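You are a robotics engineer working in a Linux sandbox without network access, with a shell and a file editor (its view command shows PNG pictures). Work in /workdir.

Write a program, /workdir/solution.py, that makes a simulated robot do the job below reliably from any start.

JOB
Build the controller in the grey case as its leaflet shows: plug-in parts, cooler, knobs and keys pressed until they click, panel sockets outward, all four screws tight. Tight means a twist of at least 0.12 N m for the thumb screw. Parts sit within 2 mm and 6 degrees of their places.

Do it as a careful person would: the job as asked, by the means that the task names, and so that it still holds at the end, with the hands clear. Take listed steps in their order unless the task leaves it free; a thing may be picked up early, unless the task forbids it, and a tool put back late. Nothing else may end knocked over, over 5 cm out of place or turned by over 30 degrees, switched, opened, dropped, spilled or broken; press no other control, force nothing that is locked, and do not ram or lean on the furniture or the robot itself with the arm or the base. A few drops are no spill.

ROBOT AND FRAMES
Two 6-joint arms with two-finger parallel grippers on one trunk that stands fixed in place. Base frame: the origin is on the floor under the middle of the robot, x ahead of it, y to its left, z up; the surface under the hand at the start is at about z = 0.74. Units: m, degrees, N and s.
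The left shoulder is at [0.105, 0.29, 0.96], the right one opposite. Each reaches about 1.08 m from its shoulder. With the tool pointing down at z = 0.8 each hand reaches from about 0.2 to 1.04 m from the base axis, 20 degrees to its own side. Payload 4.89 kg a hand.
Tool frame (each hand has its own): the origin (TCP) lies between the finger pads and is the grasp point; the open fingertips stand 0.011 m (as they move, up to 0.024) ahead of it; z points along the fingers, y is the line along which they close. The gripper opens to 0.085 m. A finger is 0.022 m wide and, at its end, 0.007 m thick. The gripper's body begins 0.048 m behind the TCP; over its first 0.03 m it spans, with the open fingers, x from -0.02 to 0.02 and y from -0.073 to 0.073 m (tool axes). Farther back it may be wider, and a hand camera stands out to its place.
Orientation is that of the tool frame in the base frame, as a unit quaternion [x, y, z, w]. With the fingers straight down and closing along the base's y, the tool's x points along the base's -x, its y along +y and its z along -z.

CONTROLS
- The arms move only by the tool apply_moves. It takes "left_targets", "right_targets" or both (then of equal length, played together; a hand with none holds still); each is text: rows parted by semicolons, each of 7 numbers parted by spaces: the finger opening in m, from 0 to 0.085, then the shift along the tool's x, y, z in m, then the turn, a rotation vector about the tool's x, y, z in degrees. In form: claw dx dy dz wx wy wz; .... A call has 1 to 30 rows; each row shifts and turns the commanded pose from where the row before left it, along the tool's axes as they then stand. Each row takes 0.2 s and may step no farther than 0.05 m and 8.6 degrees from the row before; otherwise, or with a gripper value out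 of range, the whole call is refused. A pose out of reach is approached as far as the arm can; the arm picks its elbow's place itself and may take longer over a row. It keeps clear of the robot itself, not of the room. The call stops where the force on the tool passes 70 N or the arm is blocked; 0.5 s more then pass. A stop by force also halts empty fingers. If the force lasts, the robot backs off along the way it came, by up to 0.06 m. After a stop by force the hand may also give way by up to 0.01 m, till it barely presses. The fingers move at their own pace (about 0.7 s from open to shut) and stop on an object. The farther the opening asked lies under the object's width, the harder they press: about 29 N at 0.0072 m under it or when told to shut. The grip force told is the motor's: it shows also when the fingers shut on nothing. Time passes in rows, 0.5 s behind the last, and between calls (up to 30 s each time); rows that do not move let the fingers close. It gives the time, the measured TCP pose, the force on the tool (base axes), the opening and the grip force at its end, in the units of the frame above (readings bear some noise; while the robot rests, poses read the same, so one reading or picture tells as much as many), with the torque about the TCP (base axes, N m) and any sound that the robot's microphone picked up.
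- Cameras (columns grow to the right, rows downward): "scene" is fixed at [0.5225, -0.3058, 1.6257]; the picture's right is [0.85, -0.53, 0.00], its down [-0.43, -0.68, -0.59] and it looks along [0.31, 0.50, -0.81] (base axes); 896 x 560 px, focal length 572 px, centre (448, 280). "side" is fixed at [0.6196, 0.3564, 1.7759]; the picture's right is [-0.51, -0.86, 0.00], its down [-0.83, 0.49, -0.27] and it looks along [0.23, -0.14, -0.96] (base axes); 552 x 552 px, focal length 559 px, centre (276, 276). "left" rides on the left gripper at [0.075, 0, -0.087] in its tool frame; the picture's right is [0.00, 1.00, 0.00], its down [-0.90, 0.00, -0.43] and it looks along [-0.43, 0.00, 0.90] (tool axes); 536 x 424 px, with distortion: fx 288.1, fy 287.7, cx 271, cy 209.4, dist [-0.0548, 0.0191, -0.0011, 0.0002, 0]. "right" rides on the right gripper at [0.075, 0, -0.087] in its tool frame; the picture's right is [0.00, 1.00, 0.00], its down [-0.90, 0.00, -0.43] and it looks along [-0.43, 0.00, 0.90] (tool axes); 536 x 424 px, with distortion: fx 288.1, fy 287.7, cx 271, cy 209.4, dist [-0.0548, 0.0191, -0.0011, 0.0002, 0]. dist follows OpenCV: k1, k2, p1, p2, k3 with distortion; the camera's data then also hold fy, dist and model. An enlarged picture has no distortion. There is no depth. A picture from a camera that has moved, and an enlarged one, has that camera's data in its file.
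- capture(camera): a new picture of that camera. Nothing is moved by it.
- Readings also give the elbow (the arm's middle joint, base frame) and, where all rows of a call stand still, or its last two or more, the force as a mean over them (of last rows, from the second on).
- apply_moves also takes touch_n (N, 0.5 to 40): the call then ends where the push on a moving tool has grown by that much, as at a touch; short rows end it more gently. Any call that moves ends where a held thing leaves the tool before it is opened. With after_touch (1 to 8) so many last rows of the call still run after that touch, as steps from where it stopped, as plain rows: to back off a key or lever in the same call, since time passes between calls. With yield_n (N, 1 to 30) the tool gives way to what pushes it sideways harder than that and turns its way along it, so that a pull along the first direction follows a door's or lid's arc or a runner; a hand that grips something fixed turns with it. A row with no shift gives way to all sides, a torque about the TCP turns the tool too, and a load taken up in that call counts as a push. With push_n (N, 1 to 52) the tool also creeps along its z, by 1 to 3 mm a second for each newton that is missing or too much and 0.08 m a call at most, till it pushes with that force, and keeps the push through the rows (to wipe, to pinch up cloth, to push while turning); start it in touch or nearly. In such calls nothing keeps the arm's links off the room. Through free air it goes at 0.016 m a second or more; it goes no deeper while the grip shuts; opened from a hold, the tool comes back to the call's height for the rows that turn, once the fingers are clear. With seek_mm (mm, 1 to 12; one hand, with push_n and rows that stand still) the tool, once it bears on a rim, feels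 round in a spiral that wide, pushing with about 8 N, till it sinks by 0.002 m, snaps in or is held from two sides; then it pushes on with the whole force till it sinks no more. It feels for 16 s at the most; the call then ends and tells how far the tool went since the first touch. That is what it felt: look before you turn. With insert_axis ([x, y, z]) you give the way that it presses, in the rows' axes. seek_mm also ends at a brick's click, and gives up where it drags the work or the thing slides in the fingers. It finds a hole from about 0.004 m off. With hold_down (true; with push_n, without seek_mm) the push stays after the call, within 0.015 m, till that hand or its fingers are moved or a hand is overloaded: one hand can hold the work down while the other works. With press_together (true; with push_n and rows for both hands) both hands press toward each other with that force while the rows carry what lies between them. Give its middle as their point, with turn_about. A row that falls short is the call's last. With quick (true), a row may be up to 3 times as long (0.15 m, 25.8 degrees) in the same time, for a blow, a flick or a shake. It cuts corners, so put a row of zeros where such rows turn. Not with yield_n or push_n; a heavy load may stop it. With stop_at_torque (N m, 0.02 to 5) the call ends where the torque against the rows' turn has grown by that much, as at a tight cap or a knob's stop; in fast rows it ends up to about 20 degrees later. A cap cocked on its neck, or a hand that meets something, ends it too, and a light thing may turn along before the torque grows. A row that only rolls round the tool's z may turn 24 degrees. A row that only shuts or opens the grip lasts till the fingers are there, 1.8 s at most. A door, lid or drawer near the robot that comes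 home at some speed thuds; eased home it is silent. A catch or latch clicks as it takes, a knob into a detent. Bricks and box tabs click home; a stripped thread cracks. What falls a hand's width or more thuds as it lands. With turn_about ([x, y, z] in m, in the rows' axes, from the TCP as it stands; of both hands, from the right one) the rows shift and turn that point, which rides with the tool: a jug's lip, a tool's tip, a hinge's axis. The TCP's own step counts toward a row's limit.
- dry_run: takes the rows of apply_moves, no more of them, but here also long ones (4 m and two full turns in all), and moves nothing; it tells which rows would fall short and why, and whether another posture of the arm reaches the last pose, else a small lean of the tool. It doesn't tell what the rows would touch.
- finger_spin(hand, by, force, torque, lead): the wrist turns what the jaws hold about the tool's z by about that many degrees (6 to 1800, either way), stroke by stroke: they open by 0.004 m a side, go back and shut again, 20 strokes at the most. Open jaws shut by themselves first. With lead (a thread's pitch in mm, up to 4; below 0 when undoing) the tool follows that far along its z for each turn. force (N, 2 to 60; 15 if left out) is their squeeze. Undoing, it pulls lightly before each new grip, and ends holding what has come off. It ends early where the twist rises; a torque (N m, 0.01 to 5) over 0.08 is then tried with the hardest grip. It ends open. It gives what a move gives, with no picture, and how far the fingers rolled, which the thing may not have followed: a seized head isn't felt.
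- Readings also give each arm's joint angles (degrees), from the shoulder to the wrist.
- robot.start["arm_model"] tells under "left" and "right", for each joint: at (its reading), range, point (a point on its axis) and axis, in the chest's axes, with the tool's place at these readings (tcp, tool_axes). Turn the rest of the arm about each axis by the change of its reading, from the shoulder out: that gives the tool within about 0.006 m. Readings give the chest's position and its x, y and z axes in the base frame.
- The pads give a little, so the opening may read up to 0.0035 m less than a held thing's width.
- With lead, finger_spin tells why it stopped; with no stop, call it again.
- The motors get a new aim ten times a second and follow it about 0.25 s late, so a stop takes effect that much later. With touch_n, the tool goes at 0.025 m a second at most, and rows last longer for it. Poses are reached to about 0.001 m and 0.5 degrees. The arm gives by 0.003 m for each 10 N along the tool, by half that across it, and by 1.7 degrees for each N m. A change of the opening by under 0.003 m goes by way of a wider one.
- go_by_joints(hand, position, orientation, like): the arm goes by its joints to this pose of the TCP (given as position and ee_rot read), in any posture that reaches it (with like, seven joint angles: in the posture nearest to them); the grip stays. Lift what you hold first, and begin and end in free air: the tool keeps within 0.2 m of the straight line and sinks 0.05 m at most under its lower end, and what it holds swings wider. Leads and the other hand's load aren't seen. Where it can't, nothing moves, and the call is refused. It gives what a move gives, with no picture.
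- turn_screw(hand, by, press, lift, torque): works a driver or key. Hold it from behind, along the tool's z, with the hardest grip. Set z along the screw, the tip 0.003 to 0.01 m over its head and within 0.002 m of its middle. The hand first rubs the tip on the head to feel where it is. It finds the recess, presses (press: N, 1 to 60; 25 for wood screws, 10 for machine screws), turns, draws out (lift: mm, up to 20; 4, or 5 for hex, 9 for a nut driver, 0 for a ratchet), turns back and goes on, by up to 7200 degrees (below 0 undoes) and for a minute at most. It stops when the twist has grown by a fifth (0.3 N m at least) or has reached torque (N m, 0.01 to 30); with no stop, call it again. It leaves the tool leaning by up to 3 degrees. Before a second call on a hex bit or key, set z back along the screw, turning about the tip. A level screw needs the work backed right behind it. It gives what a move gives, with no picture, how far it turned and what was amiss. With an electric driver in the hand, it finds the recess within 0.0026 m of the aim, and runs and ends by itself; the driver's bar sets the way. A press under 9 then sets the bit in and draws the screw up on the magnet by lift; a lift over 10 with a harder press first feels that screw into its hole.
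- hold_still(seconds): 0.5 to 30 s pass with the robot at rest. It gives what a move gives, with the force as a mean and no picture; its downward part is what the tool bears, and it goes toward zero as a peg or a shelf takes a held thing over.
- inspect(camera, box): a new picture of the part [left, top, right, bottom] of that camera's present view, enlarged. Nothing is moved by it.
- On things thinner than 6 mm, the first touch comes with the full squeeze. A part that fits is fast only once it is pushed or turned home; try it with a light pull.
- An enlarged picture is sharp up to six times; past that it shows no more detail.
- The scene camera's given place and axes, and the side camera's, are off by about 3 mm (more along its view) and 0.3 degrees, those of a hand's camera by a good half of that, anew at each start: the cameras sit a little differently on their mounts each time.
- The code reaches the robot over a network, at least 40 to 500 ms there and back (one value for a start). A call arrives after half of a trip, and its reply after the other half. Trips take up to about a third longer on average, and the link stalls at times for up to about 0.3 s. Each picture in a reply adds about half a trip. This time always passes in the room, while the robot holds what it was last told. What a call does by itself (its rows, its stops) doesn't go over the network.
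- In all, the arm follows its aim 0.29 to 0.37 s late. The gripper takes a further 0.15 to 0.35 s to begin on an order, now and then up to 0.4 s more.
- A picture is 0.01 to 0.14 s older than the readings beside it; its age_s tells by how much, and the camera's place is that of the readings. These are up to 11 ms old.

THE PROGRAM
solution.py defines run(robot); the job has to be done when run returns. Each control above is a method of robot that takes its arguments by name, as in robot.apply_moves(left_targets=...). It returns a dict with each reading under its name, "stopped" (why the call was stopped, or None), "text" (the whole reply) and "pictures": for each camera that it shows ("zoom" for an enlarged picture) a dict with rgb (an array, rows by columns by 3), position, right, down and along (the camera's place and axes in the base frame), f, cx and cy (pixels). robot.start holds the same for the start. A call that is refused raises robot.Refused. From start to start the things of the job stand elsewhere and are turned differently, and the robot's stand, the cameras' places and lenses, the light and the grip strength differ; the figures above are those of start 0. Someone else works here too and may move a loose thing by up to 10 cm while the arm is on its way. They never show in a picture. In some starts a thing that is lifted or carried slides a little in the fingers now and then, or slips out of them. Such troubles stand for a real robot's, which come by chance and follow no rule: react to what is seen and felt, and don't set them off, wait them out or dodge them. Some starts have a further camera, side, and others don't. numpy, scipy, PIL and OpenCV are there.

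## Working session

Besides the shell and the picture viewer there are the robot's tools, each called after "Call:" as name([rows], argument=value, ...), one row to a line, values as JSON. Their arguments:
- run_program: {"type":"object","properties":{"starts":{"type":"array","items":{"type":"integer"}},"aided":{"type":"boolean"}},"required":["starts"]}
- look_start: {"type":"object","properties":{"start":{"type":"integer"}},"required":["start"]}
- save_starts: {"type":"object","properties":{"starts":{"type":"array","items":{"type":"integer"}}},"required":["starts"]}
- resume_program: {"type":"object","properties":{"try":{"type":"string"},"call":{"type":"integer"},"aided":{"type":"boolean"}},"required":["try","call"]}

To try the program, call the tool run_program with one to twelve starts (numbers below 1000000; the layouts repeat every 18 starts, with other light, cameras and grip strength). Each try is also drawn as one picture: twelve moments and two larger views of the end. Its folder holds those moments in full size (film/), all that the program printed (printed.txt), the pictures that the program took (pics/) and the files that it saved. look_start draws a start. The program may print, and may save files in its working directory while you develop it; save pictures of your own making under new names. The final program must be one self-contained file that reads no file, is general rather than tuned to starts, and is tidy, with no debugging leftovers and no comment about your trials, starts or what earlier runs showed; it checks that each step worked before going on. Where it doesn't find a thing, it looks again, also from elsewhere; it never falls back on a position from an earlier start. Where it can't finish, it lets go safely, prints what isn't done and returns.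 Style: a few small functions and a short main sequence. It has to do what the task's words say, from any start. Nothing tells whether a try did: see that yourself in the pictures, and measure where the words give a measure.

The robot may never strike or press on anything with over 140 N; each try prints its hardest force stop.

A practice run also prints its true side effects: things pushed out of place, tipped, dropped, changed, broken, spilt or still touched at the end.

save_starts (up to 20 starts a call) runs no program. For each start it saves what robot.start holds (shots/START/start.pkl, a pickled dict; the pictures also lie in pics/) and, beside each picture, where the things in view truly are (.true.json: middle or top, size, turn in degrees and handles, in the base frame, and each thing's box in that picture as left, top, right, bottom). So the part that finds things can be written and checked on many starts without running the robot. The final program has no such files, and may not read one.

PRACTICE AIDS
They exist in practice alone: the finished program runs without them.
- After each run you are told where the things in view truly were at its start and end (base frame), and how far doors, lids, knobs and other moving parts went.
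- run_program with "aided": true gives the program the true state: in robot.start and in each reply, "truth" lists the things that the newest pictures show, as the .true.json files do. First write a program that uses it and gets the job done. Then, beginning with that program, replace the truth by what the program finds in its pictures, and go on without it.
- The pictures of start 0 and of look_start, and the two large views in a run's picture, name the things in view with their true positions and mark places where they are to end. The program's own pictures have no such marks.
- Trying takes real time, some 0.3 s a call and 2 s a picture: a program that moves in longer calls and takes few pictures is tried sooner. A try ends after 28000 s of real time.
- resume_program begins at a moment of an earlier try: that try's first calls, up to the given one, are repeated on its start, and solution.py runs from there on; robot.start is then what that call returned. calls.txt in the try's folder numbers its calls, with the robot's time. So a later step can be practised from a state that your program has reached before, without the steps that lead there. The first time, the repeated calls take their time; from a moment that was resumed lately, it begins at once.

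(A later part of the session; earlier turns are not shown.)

```bash
cd /workdir && cat s/c_model.py s/d_see.py
```

```text
# ---------------------------------------------------------------- the things

QUARTERS = list(itertools.product((1, -1), repeat=2))
SHAFTS = [(-54, 51.3), (-17, 47.3), (17, 47.3), (54, 51.3)]
SOCKETS = [(-56, 32, 29.6), (54, 32, 21.6), (-56, -4, 19.6)]

BOARD = (rim(0, 0, 0, 164, 104) + solid(0, 0, 164, 104, -1.6, 0) +
         rim(0, -6, 15, 29.1, 18.9) + solid(0, -6, 29.4, 19.4, 0, 14.8) + rim(52, -5, 2, 17.4, 17.4) +
         join(circle(s * 75, s * 45, 0, 4.26, 1) + circle(s * 75, s * 45, 0, 2.4, -1) +
              rim(s * 16, 31, 7.2, 8.1, 33.6, 1) + solid(s * 16, 31, 8, 33.6, 0, 7.2) for s in (1, -1)) +
         join(rim(x, y, 7.2, w, 13.6) + rim(x, y, 0, w, 13.6) + solid(x, y, w, 13.6, 0, 7.2) for x, y, w in SOCKETS) +
         join(circle(x, -36, top, 1.33) + solid(x, -36, 9, 9, 0, top - 7) +
              rim(x, -36, 8, 12.8, 12.8) + solid(x, -36, 12.8, 12.8, 0, 8) for x, top in SHAFTS))

CASE = (solid(0, 0, 200, 148, 0, 5) + rim(89.6, 0, 19.3, 12.6, 46.2) + solid(84.3, 0, 2, 46, 0, 19.3) +
        join(line((s * 100, -74, 48), (s * 100, 74, 48)) + line((s * 96, -54, 48), (s * 96, 54, 48)) +
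             line((-84, s * 74, 5), (84, s * 74, 5)) + solid(s * 98, 0, 4, 148, 0, 48) for s in (1, -1)) +
        join(circle(s * 92, t * 60, 48, 2.4, -1) + circle(s * 75, t * 45, 10.5, 4.9) + solid(s * 92, t * 64, 16, 20, 0, 48) +
             line((s * 84, t * 54, 48), (s * 84, t * 67, 48)) + line((s * 84, t * 54, 48), (s * 96, t * 54, 48)) +
             line((s * 84, t * 74, 48), (s * 100, t * 74, 48)) + line((s * 84, t * 67.1, 48), (s * 96, t * 67.1, 48)) +
             line((s * 84, t * 74, 5), (s * 84, t * 74, 48)) for s, t in QUARTERS))

COVER = (rim(0, 0, 0, 200, 148) + solid(0, 0, 200, 148, -4, 0) + rim(0, 12, 16, 70, 26, 1) +
         rim(0, 12, 0, 83.4, 39.4, -1) + rim(0, 12, 16, 83, 39) + solid(0, 12, 83, 39, 0, 15.8) +
         join(circle(s * 92, t * 60, 0, 2.45, -1) for s, t in QUARTERS) +
         join(circle(x, -36, 0, 5.15, -1) for x, _ in SHAFTS))

BATTERY = (pillow(28.7, 14.8, -24.6, 0, 5) + block(0, 0, 15.6, 7.9, -30.6, -24.6) +
           join(line((-9, s * 7.5, z), (9, s * 7.5, z)) + line((s * 14.5, -3, z), (s * 14.5, 3, z))
                for s in (1, -1) for z in (-11.5, -14.1)))
BRICK = block(0, 0, 31.6, 19.2, -18.8, 0) + rim(0, 0, 0, 23.9, 12.9, 1) + block(0, 0, 23.7, 7.6, -24.7, -18.8)
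RELAY = block(0, 0, 20.6, 15.2, -22.9, 0) + rim(0, 0, 0, 5.9, 9.9, 1) + block(0, 0, 13.5, 8, -28.7, -22.9)
CARD = block(0, 0, 35.7, 2.3, -21.9, 0) + block(0, 0, 17.6, 7.7, -14.7, -4.2) + block(0, 0, 27.4, 2.2, -27.4, -21.9)
FAN = block(0, 0, 9.7, 39.8, -39.9, 0) + join(circle(0, 0, 4.85, radius, 1) for radius in (7.5, 7.6)).at(frame(z=-20, pitch=90))
COOLER = (block(0, 0, 21.7, 21.7, -22, -18.5) + solid(0, 0, 21.6, 21.5, -18.5, -0.2) +
          join(rim(x, 0, 0, 1.2, 21.7, 1) + join(line((x + s * 0.6, t * 10.85, -18.5), (x + s * 0.6, t * 10.85, 0))
                                                 for s, t in QUARTERS) for x in np.linspace(-10.25, 10.25, 6)) +
          join(drum(s * 16, 0, 4.55, -21.9, -18) + circle(s * 16, 0, -18, 1.74, -1) for s in (1, -1)))
SCREW = drum(0, 0, 7.5, -11.8, 0, 0.4) + drum(0, 0, 1.8, -21, -11.8)
KNOB = drum(0, 0, 9.9, -17, 0, 0.3) + circle(0, 0, 0, 6.83, 1) + circle(0, 0, -17, 3, 1)
KEY = drum(0, 0, 7.2, -12.7, 0, 0.3) + circle(0, 0, -4.2, 7.5) + circle(0, 0, -12.7, 3.1, 1)


def panel(places, width, height, z, side):
    sockets = join(block(x, 0, width, height, 1.25, 6.3) + rim(x, 0, 6.3, width - 5.3, height - 4, -1) for x in places)
    return block(0, 0, 186.6, 2.5, -42, 0) + sockets.at(frame(z=z, roll=-90 * side))


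def pad(width, depth):
    return rim(0, 0, 0, width, depth) + solid(0, 0, width, depth, -13, 0)


def stand(width, depth):
    return solid(0, 0, width, depth, 0, 4) + join(solid(s * (width / 2 - 5), 0, 10, depth, 0, 14) for s in (1, -1))


SAME = (np.eye(4),)
HALF_TURNS = (frame(), frame(yaw=180))
ALL_ROUND = tuple(frame(yaw=yaw) for yaw in range(0, 360, 30))
FAN_TURNS = tuple(frame(z=-20, roll=roll) @ frame(z=20) for roll in range(0, 360, 90))


@dataclass(eq=False)
class Thing:
    """Something on the bench. It lies at offset in the frame of its base, or of the robot if it has none.

    A thing that stands alone is sought by its colour, in a plan drawn at the given level above the table.
    """
    name: str
    shape: Shape
    size: tuple = None
    colour: str = None
    level: float = 0
    base: object = None
    offset: np.ndarray = None

    @property
    def pose(self):
        return self.base.pose @ self.offset if self.base else self.offset

    @property
    def root(self):
        return self.base.root if isinstance(self.base, Thing) else self


@dataclass(eq=False)
class Part(Thing):
    """A thing that waits at home, a thing and a pose on it, to be built in at seat in its host's frame.

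    grasp is the tool's pose on it, width what the fingers then span, top its height between them, lead the
    height over the seat at which it meets its guides, slack the height up to which it is surely inside them,
    and alike the turns that leave it as it is.
    A flat part has an end: the x and z up to which the right hand may hold it.
    """
    home: tuple = None
    host: Thing = None
    seat: np.ndarray = None
    grasp: np.ndarray = None
    width: float = 0
    top: float = 0
    lead: float = 0
    slack: float = 5
    alike: tuple = SAME
    latches: bool = True
    stands: bool = True
    end: tuple = None
    astray: bool = False
    pinch: tuple = None

    @property
    def home_pose(self):
        return self.home[0].pose @ self.home[1]


def make_things():
    """All things by name, with the parts in the leaflet's order."""
    things = {}

    def add(thing):
        things[thing.name] = thing
        return thing

    def part(name, shape, home, host, seat, width, depth, lead, alike=SAME, side=90, x=0, y=0, **more):
        base, offset = (None, None) if 'size' in more else home
        return add(Part(name, shape, base=base, offset=offset, home=home, host=host, seat=seat, width=width,
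                        grasp=tool(x, y, tip(width) - depth, side), lead=lead, alike=alike, **more))

    case = add(Thing('case', CASE, (200, 148), 'grey'))
    left = add(Thing('parts pad', pad(150, 180), (150, 180), 'pink', 13))
    right = add(Thing('panel pad', pad(210, 140), (210, 140), 'pink', 13))
    board = part('board', BOARD, (add(Thing('board stand', stand(114, 84))), frame(z=15.9)), case, frame(z=12), 30, -4, 9,
                 y=-6, top=15, latches=False, size=(164, 104), colour='green', level=15.9)
    part('battery', BATTERY, (left, frame(48, 7.7, 25.1)), board, frame(54, 32, 32.2), 29, 16, 7, HALF_TURNS)
    part('power brick', BRICK, (left, frame(0, 7.7, 19.2)), board, frame(-56, 32, 26.2), 32, 14, 7, HALF_TURNS)
    part('relay', RELAY, (left, frame(-48, 7.7, 23.3, 90)), board, frame(-56, -4, 30.2), 21, 16, 7, HALF_TURNS)
    for name, x, socket in ('red card', 0, 16), ('blue card', -48, -16):
        part(name, CARD, (left, frame(x, 61.7, 22.1, 90)), board, frame(socket, 31, 29.2, 90), 8, 16, 7, HALF_TURNS, 0,
             stands=False, end=(13.5, -13.7))
    part('fan', FAN, (left, frame(48, 61.7, 30)), case, frame(90.5, 0, 45), 40, 18, 15, FAN_TURNS, 0, -8.3,
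         slack=10, latches=False)
    part('cooler', COOLER, (left, frame(-38, -50, 22.1)), board, frame(52, -5, 24), 22, 12, 8, HALF_TURNS)
    for name, shape, y, groove in (('black panel', panel((-45, 45), 29.9, 11, -19.4, 1), 50.2, 69.8),
                                   ('blue panel', panel((-55, -25, 25, 55), 16, 9.6, -18.2, -1), 10.8, -69.8)):
        part(name, shape, (right, frame(0.8, y, 32)), case, frame(0, groove, 47), 2.5, 14, 43, side=0,
             slack=10, latches=False, stands=False, end=(77, -21))
    cover = part('cover', COVER, (add(Thing('cover stand', stand(124, 110))), frame(z=18.2)), case, frame(z=52), 40, -3, 16,
                 side=0, y=12, top=16, latches=False, size=(200, 148), colour='grey', level=18.2)
    for i, (s, t) in enumerate([(-1, 1), (1, -1), (1, 1), (-1, -1)]):
        part(f'screw {i + 1}', SCREW, (right, frame(34 * i - 87.2, -40.4, 12.3)), cover, frame(s * 92, t * 60, 12),
             16, 9, 10, ALL_ROUND, slack=7, latches=False, stands=False)
    for name, x, shaft in ('left knob', 50.7, -54), ('right knob', 87.6, 54):
        part(name, KNOB, (right, frame(x, -40.4, 17.3)), cover, frame(shaft, -36, 18.5), 21, 11, 11, ALL_ROUND, 0)
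    for name, x, shaft in ('red key', 52, 17), ('green key', 14, -17):
        part(name, KEY, (left, frame(x, -50, 13.1)), cover, frame(shaft, -36, 14), 15, 9, 7, ALL_ROUND)
    return things


# ---------------------------------------------------------------- seeing

MOUNT = np.array([[0, -0.9027, -0.4302, 75], [1, 0, 0, 0], [0, -0.4302, 0.9027, -87], [0, 0, 0, 1]])
FLAT = np.array([10, 10, 0, 0, 0, 5])
Fit = namedtuple('Fit', 'pose error share count')


class Picture:
    """One undistorted picture of the hand's camera."""

    def __init__(self, data, gap):
        self.image = cv2.GaussianBlur(np.asarray(data['rgb'], np.float32), (0, 0), 0.8)
        self.pose = frame(*np.multiply(data['position'], 1000))
        self.pose[:3, :3] = Rotation.from_matrix(np.transpose([data['right'], data['down'], data['along']])).as_matrix()
        self.focal, self.centre = data['f'], np.array([data['cx'], data['cy']]) - 0.5
        self.tool = self.pose @ inv(MOUNT)
        self.fingers = gripper(gap).at(self.tool)

    def project(self, points, error):
        """Pixels of the points; error holds the mount's shift and turn and the focal length's excess in per cent."""
        seen = carried(inv(self.pose @ twist(error[:6])), points)
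        return seen[:, :2] / np.maximum(seen[:, 2:], 1) * self.focal * (1 + error[6] / 100) + self.centre

    def shows(self, points, error, around):
        pixels = self.project(points, error)
        inside = ((pixels > 5) & (pixels < np.array(self.image.shape[1::-1]) - 6)).all(1)
        inside[inside] = ~(around + self.fingers).hides(points[inside], self.pose[:3, 3])
        return inside

    def sample(self, pixels):
        return cv2.remap(self.image, pixels.astype(np.float32), None, cv2.INTER_LINEAR, borderMode=cv2.BORDER_REPLICATE)


def profiles(picture, shape, pose, error, around, span):
    """For the visible samples: the contrast across the edge at each half pixel up to span away, and how far
    the edge moves across itself with each of the pose's six and the camera's seven numbers."""
    edges = shape.facing(carried(inv(pose), picture.pose[:3, 3]))
    edges = edges[picture.shows(carried(pose, edges[:, :3]), error, around + shape.at(pose))]
    if not len(edges):
        return np.zeros((0, 4 * span + 1)), np.zeros((0, 13))

    def project(points, step):
        return picture.project(carried(pose @ twist(step[:6]), points), error + step[6:])

    pixels = project(edges[:, :3], np.zeros(13))
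    along = project(edges[:, :3] + 0.1 * edges[:, 3:6], np.zeros(13)) - pixels
    along /= norm(along, axis=1)[:, None]
    across = np.c_[along[:, 1], -along[:, 0]]
    rates = np.transpose([((project(edges[:, :3], step) - pixels) * across).sum(1) * 100 for step in np.eye(13) / 100])
    offsets = np.arange(-2 * span - 1, 2 * span + 2)[:, None] / 2
    colour = sum(picture.sample((pixels + k * along)[:, None] + offsets * across[:, None]) for k in (-2, 0, 2)) / 3
    change = colour[:, 2:] - colour[:, :-2]
    return norm(change, axis=2) * (edges[:, 6:7] * change.sum(2) >= 0), rates


def peaks(contrast):
    """The offset in pixels and the height of each profile's peak, near ones preferred."""
    n, rows = contrast.shape[1], np.arange(len(contrast))
    inner = contrast[:, 1:-1]
    is_peak = (inner >= contrast[:, :-2]) & (inner >= contrast[:, 2:])
    k = (np.sqrt(inner) * is_peak * np.exp(-np.linspace(-1, 1, n - 2) ** 2)).argmax(1) + 1
    a, b, c = contrast[rows, k - 1], contrast[rows, k], contrast[rows, k + 1]
    shift = np.clip((a - c) / np.minimum(a - 2 * b + c, -1e-6), -1, 1) / 2
    return (k + shift - n // 2) / 2, b * is_peak[rows, k - 1]


def best_step(contrast, rates, reach, free):
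    """Tries a grid of steps that move the edges by up to reach pixels; gives the one that meets most contrast."""
    gains = np.maximum(np.percentile(abs(rates[:, free]), 90, axis=0), 0.5)
    grid = np.zeros((21 ** len(free), 13))
    grid[:, free] = np.array(list(itertools.product(np.linspace(-reach, reach, 21), repeat=len(free)))) / gains
    strength = cv2.GaussianBlur(np.sqrt(np.minimum(contrast, 25)), (0, 0), reach / 6, sigmaY=0.01)
    n = contrast.shape[1]
    k = np.clip(np.rint(2 * grid @ rates.T).astype(int) + n // 2, 0, n - 1)
    return grid[strength[np.arange(len(rates)), k].sum(1).argmax()]


def fit(pictures, shape, pose, error, around=Shape(), doubt=FLAT, reach=0, spans=(5, 3, 3, 3)):
    """Lays the shape's edges on the pictures, after a search of up to reach pixels.

    doubt holds the spread of the pose's six numbers and, to calibrate, of the camera's seven.
    Gives the pose, the camera's error, the share of the visible samples that lie on an edge, and their number.
    """
    doubt = np.r_[doubt, np.zeros(13 - len(doubt))]
    total, share = np.zeros(13), 0
    for i, span in enumerate([2 * reach] * (reach > 0) + list(spans)):
        found = [profiles(p, shape, pose, error, around, span) for p in pictures]
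        contrast, rates = (np.concatenate(part) for part in zip(*found))
        if len(rates) < 12:
            return Fit(pose, error, 0, 0)
        if reach and i == 0:
            some = slice(None, None, len(rates) // 400 + 1)
            step = best_step(contrast[some], rates[some], reach, [k for k in np.argsort(-doubt[:6])[:3] if doubt[k] > 0.5])
        else:
            offset, height = peaks(contrast)
            step, scaled = np.zeros(13), rates * doubt
            for _ in range(6):
                weight = np.clip(height / 6 - 0.3, 0, 1) / (1 + ((offset - rates @ step) * 5 / span) ** 2)
                normal = scaled.T * weight
                step = doubt * np.linalg.solve(normal @ scaled + np.eye(13), normal @ offset - total / (doubt + 1e-9))
            share = np.mean((abs(offset - rates @ step) < span / 3) & (height > 3))
        pose, error, total = pose @ twist(step[:6]), error + step[6:], total + step
    return Fit(pose, error, share, len(rates))
```

```bash
cd /workdir && cat s/e_find.py s/f_bench.py
```

```text
PLAN = np.stack(np.meshgrid(np.arange(500, 1100, 3), np.arange(-300, 700, 3)), -1)


def plan(pictures, error, z):
    """The bench from straight above, each spot taken from the nearest picture that shows it."""
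    points = np.c_[PLAN.reshape(-1, 2), np.full(PLAN.size // 2, z)]
    image, nearest = np.zeros((len(points), 3), np.float32), np.full(len(points), np.inf)
    for picture in pictures:
        distance = norm(points - picture.pose[:3, 3], axis=1)
        use = picture.shows(points, error, Shape()) & (distance < nearest)
        image[use] = picture.sample(picture.project(points, error).reshape(PLAN.shape)).reshape(-1, 3)[use]
        nearest[use] = distance[use]
    return image.reshape(*PLAN.shape[:2], 3)


def colours(image):
    r, g, b = np.moveaxis(image + 1, -1, 0)
    return {'pink': r > 1.2 * g, 'green': (g > 1.06 * r) & (g > 1.04 * b),
            'grey': (r < 1.15 * g) & (b < 1.18 * r) & (g < 1.3 * r) & (g > 2)}


def likely_places(mask, size, z):
    """The few poses at which a rectangle of this size best covers the mask and has little of it around."""
    x, y = np.meshgrid(*[np.arange(-48, 49) * 3.0] * 2)
    yaws, scores = np.arange(-150, -29, 3), []
    for c, s in zip(np.cos(np.radians(yaws)), np.sin(np.radians(yaws))):
        out = np.maximum(abs(c * x + s * y) - size[0] / 2, abs(c * y - s * x) - size[1] / 2)
        kernel = np.select([out < -15, out < 0, out < 15], [0.5, 1, -1]).astype(np.float32)
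        scores.append(cv2.filter2D(mask.astype(np.float32), -1, kernel, borderType=cv2.BORDER_CONSTANT))
    best, turn = np.max(scores, 0), np.argmax(scores, 0)
    for _ in range(3):
        spot = np.unravel_index(best.argmax(), best.shape)
        yield frame(*PLAN[spot], z, yaws[turn[spot]])
        best[norm(PLAN - PLAN[spot], axis=2) < 90] = -np.inf


def change(before, after, error, z):
    """A plan of how much each spot differs between two pictures from the same place."""
    def excess(a, b):
        return norm(np.maximum(np.maximum(a - cv2.dilate(b, None), cv2.erode(b, None) - a), 0), axis=2)

    a, b = (plan([picture], error, z) for picture in (before, after))
    seen = cv2.erode(np.uint8(a.any(2) & b.any(2)), np.ones((9, 9))) > 0
    a, b = (cv2.GaussianBlur(image * 130 / np.median(image[seen]), (0, 0), 1) for image in (a, b))
    return np.sqrt(np.clip(np.maximum(excess(a, b), excess(b, a)) - 6, 0, 60)) * seen


def hot_spots(heat, radius):
    """The middles of the patches of about this radius, the hottest first."""
    heat = cv2.GaussianBlur(heat, (0, 0), radius / 7)
    while heat.max() > 0.25:
        spot = PLAN[np.unravel_index(heat.argmax(), heat.shape)]
        yield spot
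        heat[norm(PLAN - spot, axis=2) < radius + 12] = 0


def edge_maps(picture, cell):
    """How well each spot, in cells of so many pixels, lies on an edge of each of twelve directions."""
    dy, dx = np.gradient(picture.image, axis=(0, 1))
    slopes = [norm(dx * np.sin(a) - dy * np.cos(a), axis=2) for a in np.radians(np.arange(0, 180, 15, np.float32))]
    maps = []
    for k in range(12):
        edge = cv2.dilate(np.maximum(slopes[k] - 1.5 * slopes[k - 6] - 0.3, 0), np.ones((int(cell) | 1,) * 2))
        small = cv2.resize(edge / (edge + 3), None, fx=1 / cell, fy=1 / cell, interpolation=cv2.INTER_AREA)
        maps.append(cv2.GaussianBlur(small, (0, 0), 1))
    return np.array(maps) - 0.5 * np.mean(maps, axis=0)


def likely_turns(part):
    """Turns about the part's middle, in even steps, with those left out that look the same."""
    middle, radius = part.shape.bounds()
    round_part = part.alike is ALL_ROUND
    for tilt in range(0, 31 if part.size else 181, 15 if round_part or part.size else 30):
        level = tilt % 180 == 0
        spins = 1 if round_part or level else 4 * int(np.ceil(3 * np.sin(np.radians(tilt))))
        for spin in np.linspace(0, 360, spins, endpoint=False)[:(spins + 1) // 2 if part.alike is HALF_TURNS else None]:
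            for yaw in range(0, 1 if round_part and level else 360, 15 if radius < 50 else 6):
                yield frame(yaw=yaw, roll=tilt) @ frame(yaw=spin) @ frame(*-middle)


def search(pictures, shape, turns, places, room, error, cell):
    """For each turn of the shape, the place at which its edges best meet those of the pictures; gives the best.

    room tells how far the shape may reach down from each place.
    """
    middle, views, found = places.mean(0), [], []
    for picture in pictures:
        pixels = cell * picture.focal / carried(inv(picture.pose), middle)[2]
        spots = np.rint((picture.project(places, error) + 0.5) / pixels - 0.5).astype(int)
        maps = np.pad(edge_maps(picture, pixels), ((0, 0), (250, 250), (250, 250)))
        windows = np.lib.stride_tricks.sliding_window_view(maps, np.ptp(spots, axis=0)[::-1] + 1, axis=(1, 2))
        views.append((picture, pixels, windows, spots.min(0) + 250, (spots - spots.min(0)).T))
    for turn in turns:
        placed = shape.at(frame(*middle) @ turn)
        score = np.where(middle[2] - placed.edges[:, 2].min() < room, 0.0, -9)
        for picture, pixels, windows, corner, spots in views:
            edges = placed.facing(picture.pose[:3, 3])
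            edges = edges[~placed.hides(edges[:, :3], picture.pose[:3, 3])]
            edges = edges[::len(edges) // 150 + 1]
            at = picture.project(edges[:, :3], error)
            along = picture.project(edges[:, :3] + edges[:, 3:6], error) - at
            k = np.rint(np.degrees(np.arctan2(along[:, 1], along[:, 0])) / 15).astype(int) % 12
            x, y = (np.rint((at - picture.project(middle[None], error)) / pixels).astype(int) + corner).T
            score += windows[k, y, x].mean(0)[spots[1], spots[0]]
        found.append((score.max(), places[score.argmax()], turn))
    best = []
    for _, place, turn in sorted(found, key=lambda entry: -entry[0]):
        if len(best) < 18 and sum(norm(place - other) < 5 * cell for other, _ in best) < 8:
            best.append((place, turn))
    return [frame(*place) @ turn for place, turn in best]


def best_fit(pictures, part, guesses, error, around, accept):
    """Fits the part from each guess, and the best once more turned over each way; gives the best that is accepted."""
    centre = frame(*part.shape.bounds()[0])
    shape = part.shape.at(inv(centre))

    def best(poses):
        fits = [fit(pictures, shape, pose @ centre, error, around, [5, 5, 5, 12, 12, 12], spans=(14, 10, 7, 5, 4, 4))
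                for pose in poses]
        fits = [found._replace(pose=found.pose @ inv(centre)) for found in fits]
        return max(filter(accept, fits), key=lambda found: found.count * (found.share - 0.4), default=None)

    found = best(guesses)
    flips = frame(), frame(yaw=180), frame(pitch=180), frame(roll=180)
    return found and (best([found.pose @ centre @ flip @ inv(centre) for flip in flips]) or found)


def looks_red(pictures, part, pose, error):
    points = carried(pose, part.shape.skin(3))
    seen = np.concatenate([picture.sample(picture.project(points, error)[None])[0] for picture in pictures])
    return np.median(seen[:, 0] / (seen[:, 1] + 1)) > 1.15


class Relief:
    """How high things stand over each square millimetre of the bench."""
    CORNER = np.array([450, -350])

    def __init__(self, shape, table):
        self.table, self.heights = table, np.full((1100, 750), table, np.float32)
        self.heights[:, :TABLE_EDGE - self.CORNER[0]] = 0
        self.heights[:, LEAFLET - self.CORNER[0]:] += 100
        cube = list(itertools.product((0.5, -0.5), repeat=3))
        for points in sorted((carried(box, cube) for box in shape.boxes), key=lambda points: points[:, 2].max()):
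            outline = cv2.convexHull(np.int32(np.rint(points[:, :2]) - self.CORNER))
            cv2.fillConvexPoly(self.heights, outline, float(points[:, 2].max()))
        self.grown = {0: self.heights}

    def under(self, points, margin=0):
        """The greatest height within the margin around each point; with a margin below zero, the least."""
        if margin not in self.grown:
            disc = cv2.getStructuringElement(cv2.MORPH_ELLIPSE, (2 * abs(margin) + 1,) * 2)
            self.grown[margin] = (cv2.dilate if margin > 0 else cv2.erode)(self.heights, disc)
        cells = np.clip(np.rint(points[..., :2]).astype(int) - self.CORNER, 0, (749, 1099))
        return self.grown[margin][cells[..., 1], cells[..., 0]]

    def clears(self, poses, width, opening):
        """For which of these tool poses the gripper, closing from the opening to the width, touches nothing."""
        free = np.ones(len(poses), bool)
        for points, margin, rise in gripper_skin(round(width), round(opening)):
            placed = points @ poses[free, :3, :3].transpose(0, 2, 1) + poses[free, None, :3, 3]
            free[free] = (placed[..., 2] > self.under(placed, margin) + rise).all(1)
        return free

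    def reaches(self, pose):
        arm = posture(pose)
        return arm.short < -3 and abs(arm.roll) < 168 and arm.bend > 0.55 and arm.forearm[2] > self.under(arm.forearm, 60) + 70


def sight(pictures, bench, part, spot):
    """The part's best fit near the spot in these pictures, or None."""
    middle, radius = part.shape.bounds()
    cell, span = np.clip(radius / 14, 1, 4), 24 + 0.35 * radius
    relief, across = bench.relief(part, fixed=True), np.arange(-span, span, cell)
    levels = np.arange(bench.table + 3, max(relief.under(spot, 40), bench.table) + 30, 2 * cell)
    places = np.stack(np.meshgrid(spot[0] + across, spot[1] + across, levels), -1).reshape(-1, 3)
    twins = [carried(other.pose, other.shape.bounds()[0]) for other in bench.parts
             if other is not part and 0.7 < other.shape.bounds()[1] / radius < 1.4]
    skin, others = part.shape.skin(radius / 9), bench.relief(part)

    def vacant(points):
        return np.all([norm(points - twin, axis=-1) > 11 + radius / 10 for twin in twins], axis=0)

    def accept(found):
        points, upright = carried(found.pose, skin), max((found.pose @ turn)[2, 2] for turn in part.alike) > 0.8
        sunk = np.mean(points[:, 2] < others.under(points, -2) - 2.5)
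        possible = sunk < (0.45 if upright else 0.08) and vacant(carried(found.pose, middle)) and (upright or not part.size)
        return possible and found.share > 0.4 and found.count > 100 and (
            part.shape not in (CARD, KEY) or looks_red(pictures, part, found.pose, bench.error) == ('red' in part.name))

    room = (places[:, 2] + 2 * cell - relief.under(places, -int(radius / 2))) * vacant(places)
    guesses = search(pictures, part.shape, likely_turns(part), places, room, bench.error, cell)
    guesses += [pose for pose in (part.pose, part.home_pose, part.host.pose @ part.seat) if norm(pose[:2, 3] - spot) < span + 15]
    return best_fit(pictures, part, guesses, bench.error, bench.around(part).grown(1.2), accept)


class Bench:
    """The two hands and what is known about the things in front of them."""

    def __init__(self, robot):
        self.robot, self.things = robot, make_things()
        self.hand, self.helper = Hand(robot, 'left'), Hand(robot, 'right')
        self.parts = [thing for thing in self.things.values() if isinstance(thing, Part)]
        self.error, self.table = np.zeros(7), TABLE
        self.overviews, self.trail, self.misses = [], [], []

    def whole(self, thing):
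        """The thing's shape with all that is on it."""
        return thing.shape + join(self.whole(t).at(t.offset) for t in self.things.values() if t.base is thing)

    def around(self, thing):
        """All else that may hide the thing."""
        return join(Shape(boxes=t.shape.boxes).at(t.pose) for t in self.things.values()
                    if t is not thing and t.root.offset is not None)

    def relief(self, part, fixed=False):
        """The relief of all but the part; if fixed, also without the parts that stand loose."""
        return Relief(join(t.shape.at(t.pose) for t in self.things.values() if t is not part and not
                           (fixed and t in self.parts and t.base is not t.host)), self.table)

    def picture(self, points=None):
        """A picture of the hand's camera, enlarged to those of the points that are in view."""
        low, high = np.zeros(2), np.array([536, 424])
        if points is not None:
            seen = carried(inv(self.hand.at @ MOUNT), points)
            pixels = seen[:, :2] / np.maximum(seen[:, 2:], 1) * 288 + (271, 209)
            pixels = np.clip(pixels, 0, (536, 330))
            half = high / 2 * np.clip(max((np.ptp(pixels, axis=0) + 30) / high), 0.45, 1)
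            middle = np.clip((pixels.min(0) + pixels.max(0)) / 2, half, high - half)
            low, high = middle - half, middle + half
        reply = self.robot.inspect(camera='left', box=[int(v) for v in (*low, *high)])
        return Picture(reply['pictures']['zoom'], self.hand.gap)

    def travel(self, goal, opening=None):
        """Goes up, across above all things, and to the goal, without rolling the wrist past its end."""
        hand, safe = self.hand, self.table + 135
        way = [raised(pose, max(0, safe - pose[2, 3])) for pose in (hand.aim, goal)]
        yaws = [arm.roll + arm.heading for arm in map(posture, way)]
        if np.ptp(yaws) > 150:
            way.insert(1, tool(*(way[0] + way[1])[:3, 3] / 2, np.mean(yaws)))
        elif norm(goal[:2, 3] - hand.aim[:2, 3]) < 15 and norm(between(hand.aim, goal)[3:]) < 10:
            way = []
        hand.opening = hand.opening if opening is None else opening
        poses = [within_reach(pose) for pose in path([hand.aim, *way, goal], 40)]
        if not play({hand: poses + poses[-1:]}):
            raise Trouble('the arm was stopped on its way')
        if norm(between(hand.aim, hand.at)[:3]) > 6:
            hand.aim = hand.at
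            hand.move(poses[-1], rest=1)

    def survey(self, *things):
        """Finds these things afresh in pictures from high above; looks from elsewhere if one is missed."""
        for x, z, lean in (700, 390, 3), (640, 400, 12), (740, 330, -2):
            pictures = []
            for y in sorted((450, 180, -60), key=lambda y: y * np.sign(180 - self.hand.at[1, 3])):
                self.travel(tool(x, y, self.table + z, 0, lean))
                pictures.append(self.picture())
            things = self.find(things, pictures)
            if not things:
                return
        raise Trouble(f'the {things[0].name} is not to be seen')

    def find(self, things, pictures):
        """Finds things that stand alone, where they were or else by their colour; gives those that are missed."""
        masks, missed = colours(plan(pictures, self.error, self.table + 13)), []
        for thing in things:
            places = likely_places(masks[thing.colour], thing.size, self.table + thing.level)
            for guess in itertools.chain([] if thing.offset is None else [thing.offset], places):
                found = fit(pictures, self.whole(thing), guess, self.error, self.around(thing), reach=12)
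                if found.share > (0.8 if guess is thing.offset else 0.6):
                    thing.offset = found.pose
                    break
            else:
                missed.append(thing)
        return missed

    def calibrate(self):
        """Learns how the camera sits on the hand, and the table's height, from four views of the board."""
        board, pictures = self.things['board'], []
        for yaw, lean, distance in (-90, 15, 230), (0, -10, 200), (90, 15, 230), (150, -5, 260):
            self.travel(viewpoint(carried(board.pose, (0, 0, 5)), yaw, lean, distance))
            pictures.append(self.picture(board.shape.at(board.pose).edges[:, :3]))
        doubt = [10, 10, 3, 0, 0, 5, 2, 2, 2, 0.3, 0.3, 0.3, 0.6]
        pose, error, share, _ = fit(pictures, board.shape, board.pose, self.error, doubt=doubt, spans=(14, 10, 7, 5, 3, 3, 3))
        if share < 0.8:
            raise Trouble('the board does not look as it should')
        rise = pose[2, 3] - board.pose[2, 3]
        for thing in self.things.values():
            if thing.size:
                thing.offset = raised(thing.offset, rise)
        board.offset, self.error, self.table = pose, error, self.table + rise
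        for part in self.parts:
            if part.size:
                part.home[0].offset = part.pose @ inv(part.home[1])

    def sees(self, thing, doubt=FLAT):
        """The thing's fit in a close picture, near its expected pose."""
        picture = self.picture(thing.shape.at(thing.pose).edges[:, :3])
        return fit([picture], thing.shape, thing.pose, self.error, self.around(thing), doubt, reach=14)

    def look(self, thing):
        """Corrects the thing's pose, or the case's if it is built in; tells whether the thing is there."""
        found = self.sees(thing)
        if found.share > 0.52:
            moved = thing.root if thing.base is getattr(thing, 'host', None) else thing
            moved.offset = moved.offset @ inv(moved.pose) @ found.pose @ inv(thing.pose) @ moved.pose
        return found.share > 0.52

    def hover(self, thing, spot, opening=None):
        """Goes to the spot, given in the thing's frame, and makes sure that the thing is still there."""
        for _ in range(3):
            self.travel(thing.pose @ spot, opening)
            if self.look(thing):
                return
            self.survey(thing.root)
        raise Trouble(f'the {thing.name} is not where it was seen')

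    def overview(self):
        """Two pictures of the whole bench, always from the same places."""
        pictures = {}
        for y in sorted((425, 125), key=lambda y: abs(y - self.hand.at[1, 3])):
            self.travel(tool(790, y, self.table + 390, -90), 85)
            self.hand.move(rest=1)
            pictures[y] = self.picture()
        return pictures

    def close_ups(self, point, radius):
        """Pictures of what lies within the radius around the point, from five sides."""
        pictures, arm = [], posture(tool(*point)).heading
        for yaw, lean in (-85, -20), (-95, 12), (5, 15), (105, 12), (160, -3):
            self.travel(viewpoint(point, arm + yaw, lean, 200 + 0.7 * radius), 85)
            pictures.append(self.picture(point + radius * np.r_[np.eye(3), -np.eye(3)]))
        return pictures

    def likely_spots(self, part, now):
        """Where the part was let go, where the bench has changed since it was at home, then all around its home."""
        yield carried(part.pose, part.shape.bounds()[0])[:2]
        home, radius = part.home_pose[:2, 3], part.shape.bounds()[1]
        levels, distance = self.relief(part, fixed=True).under(PLAN).clip(self.table).ravel() + 8, norm(PLAN - home, axis=2)
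        for before in self.overviews[::-1]:
            heat = np.maximum(*[change(before[y], now[y], self.error, levels) for y in now])
            if heat[distance < radius].mean() > 0.5 or before is self.overviews[0]:
                break
        yield from itertools.islice(hot_spots(heat * np.exp(-distance / 600), radius), 7)
        ring = np.reshape(np.meshgrid(*[np.arange(-2, 3) * (40 + 0.5 * radius)] * 2), (2, -1)).T
        yield from (home + step for step in sorted(ring, key=norm) if norm(step) < 115)

    def examine(self, part, spot, again=True):
        """The part's fit in close-ups of the spot, or None; one that lies far out in them is looked at again."""
        middle, radius = part.shape.bounds()
        level = np.clip(self.relief(part, fixed=True).under(spot), self.table, self.table + 52)
        found = sight(self.close_ups(np.r_[spot, level + 10], 28 + 1.1 * radius), self, part, spot)
        if again and found and 0.45 < found.share < 0.8 and norm(carried(found.pose, middle)[:2] - spot) > 20:
            return self.examine(part, carried(found.pose, middle)[:2], False)
        return found

    def locate(self, part):
        """Looks over the bench, then closely at one spot after the other till it has the part's pose."""
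        part.base, part.offset, now, fits = None, part.pose, self.overview(), []
        self.find([thing for thing in self.things.values() if thing.size and thing not in self.parts], list(now.values()))
        for i, spot in enumerate(self.likely_spots(part, now)):
            fits += filter(None, [self.examine(part, spot)])
            best = max(fits, key=lambda found: found.share, default=None)
            if best and best.share > max(0.64 - 0.025 * i, 0.5):
                part.offset = best.pose
                return
        raise DeadEnd(f'the {part.name} is nowhere to be seen')


def viewpoint(point, yaw, lean, distance):
    """The tool's pose whose camera looks at the point from this distance."""
    pose = tool(0, 0, 0, yaw, lean)
    return frame(*(point - carried(pose @ MOUNT, (0, 0, distance)))) @ pose
```

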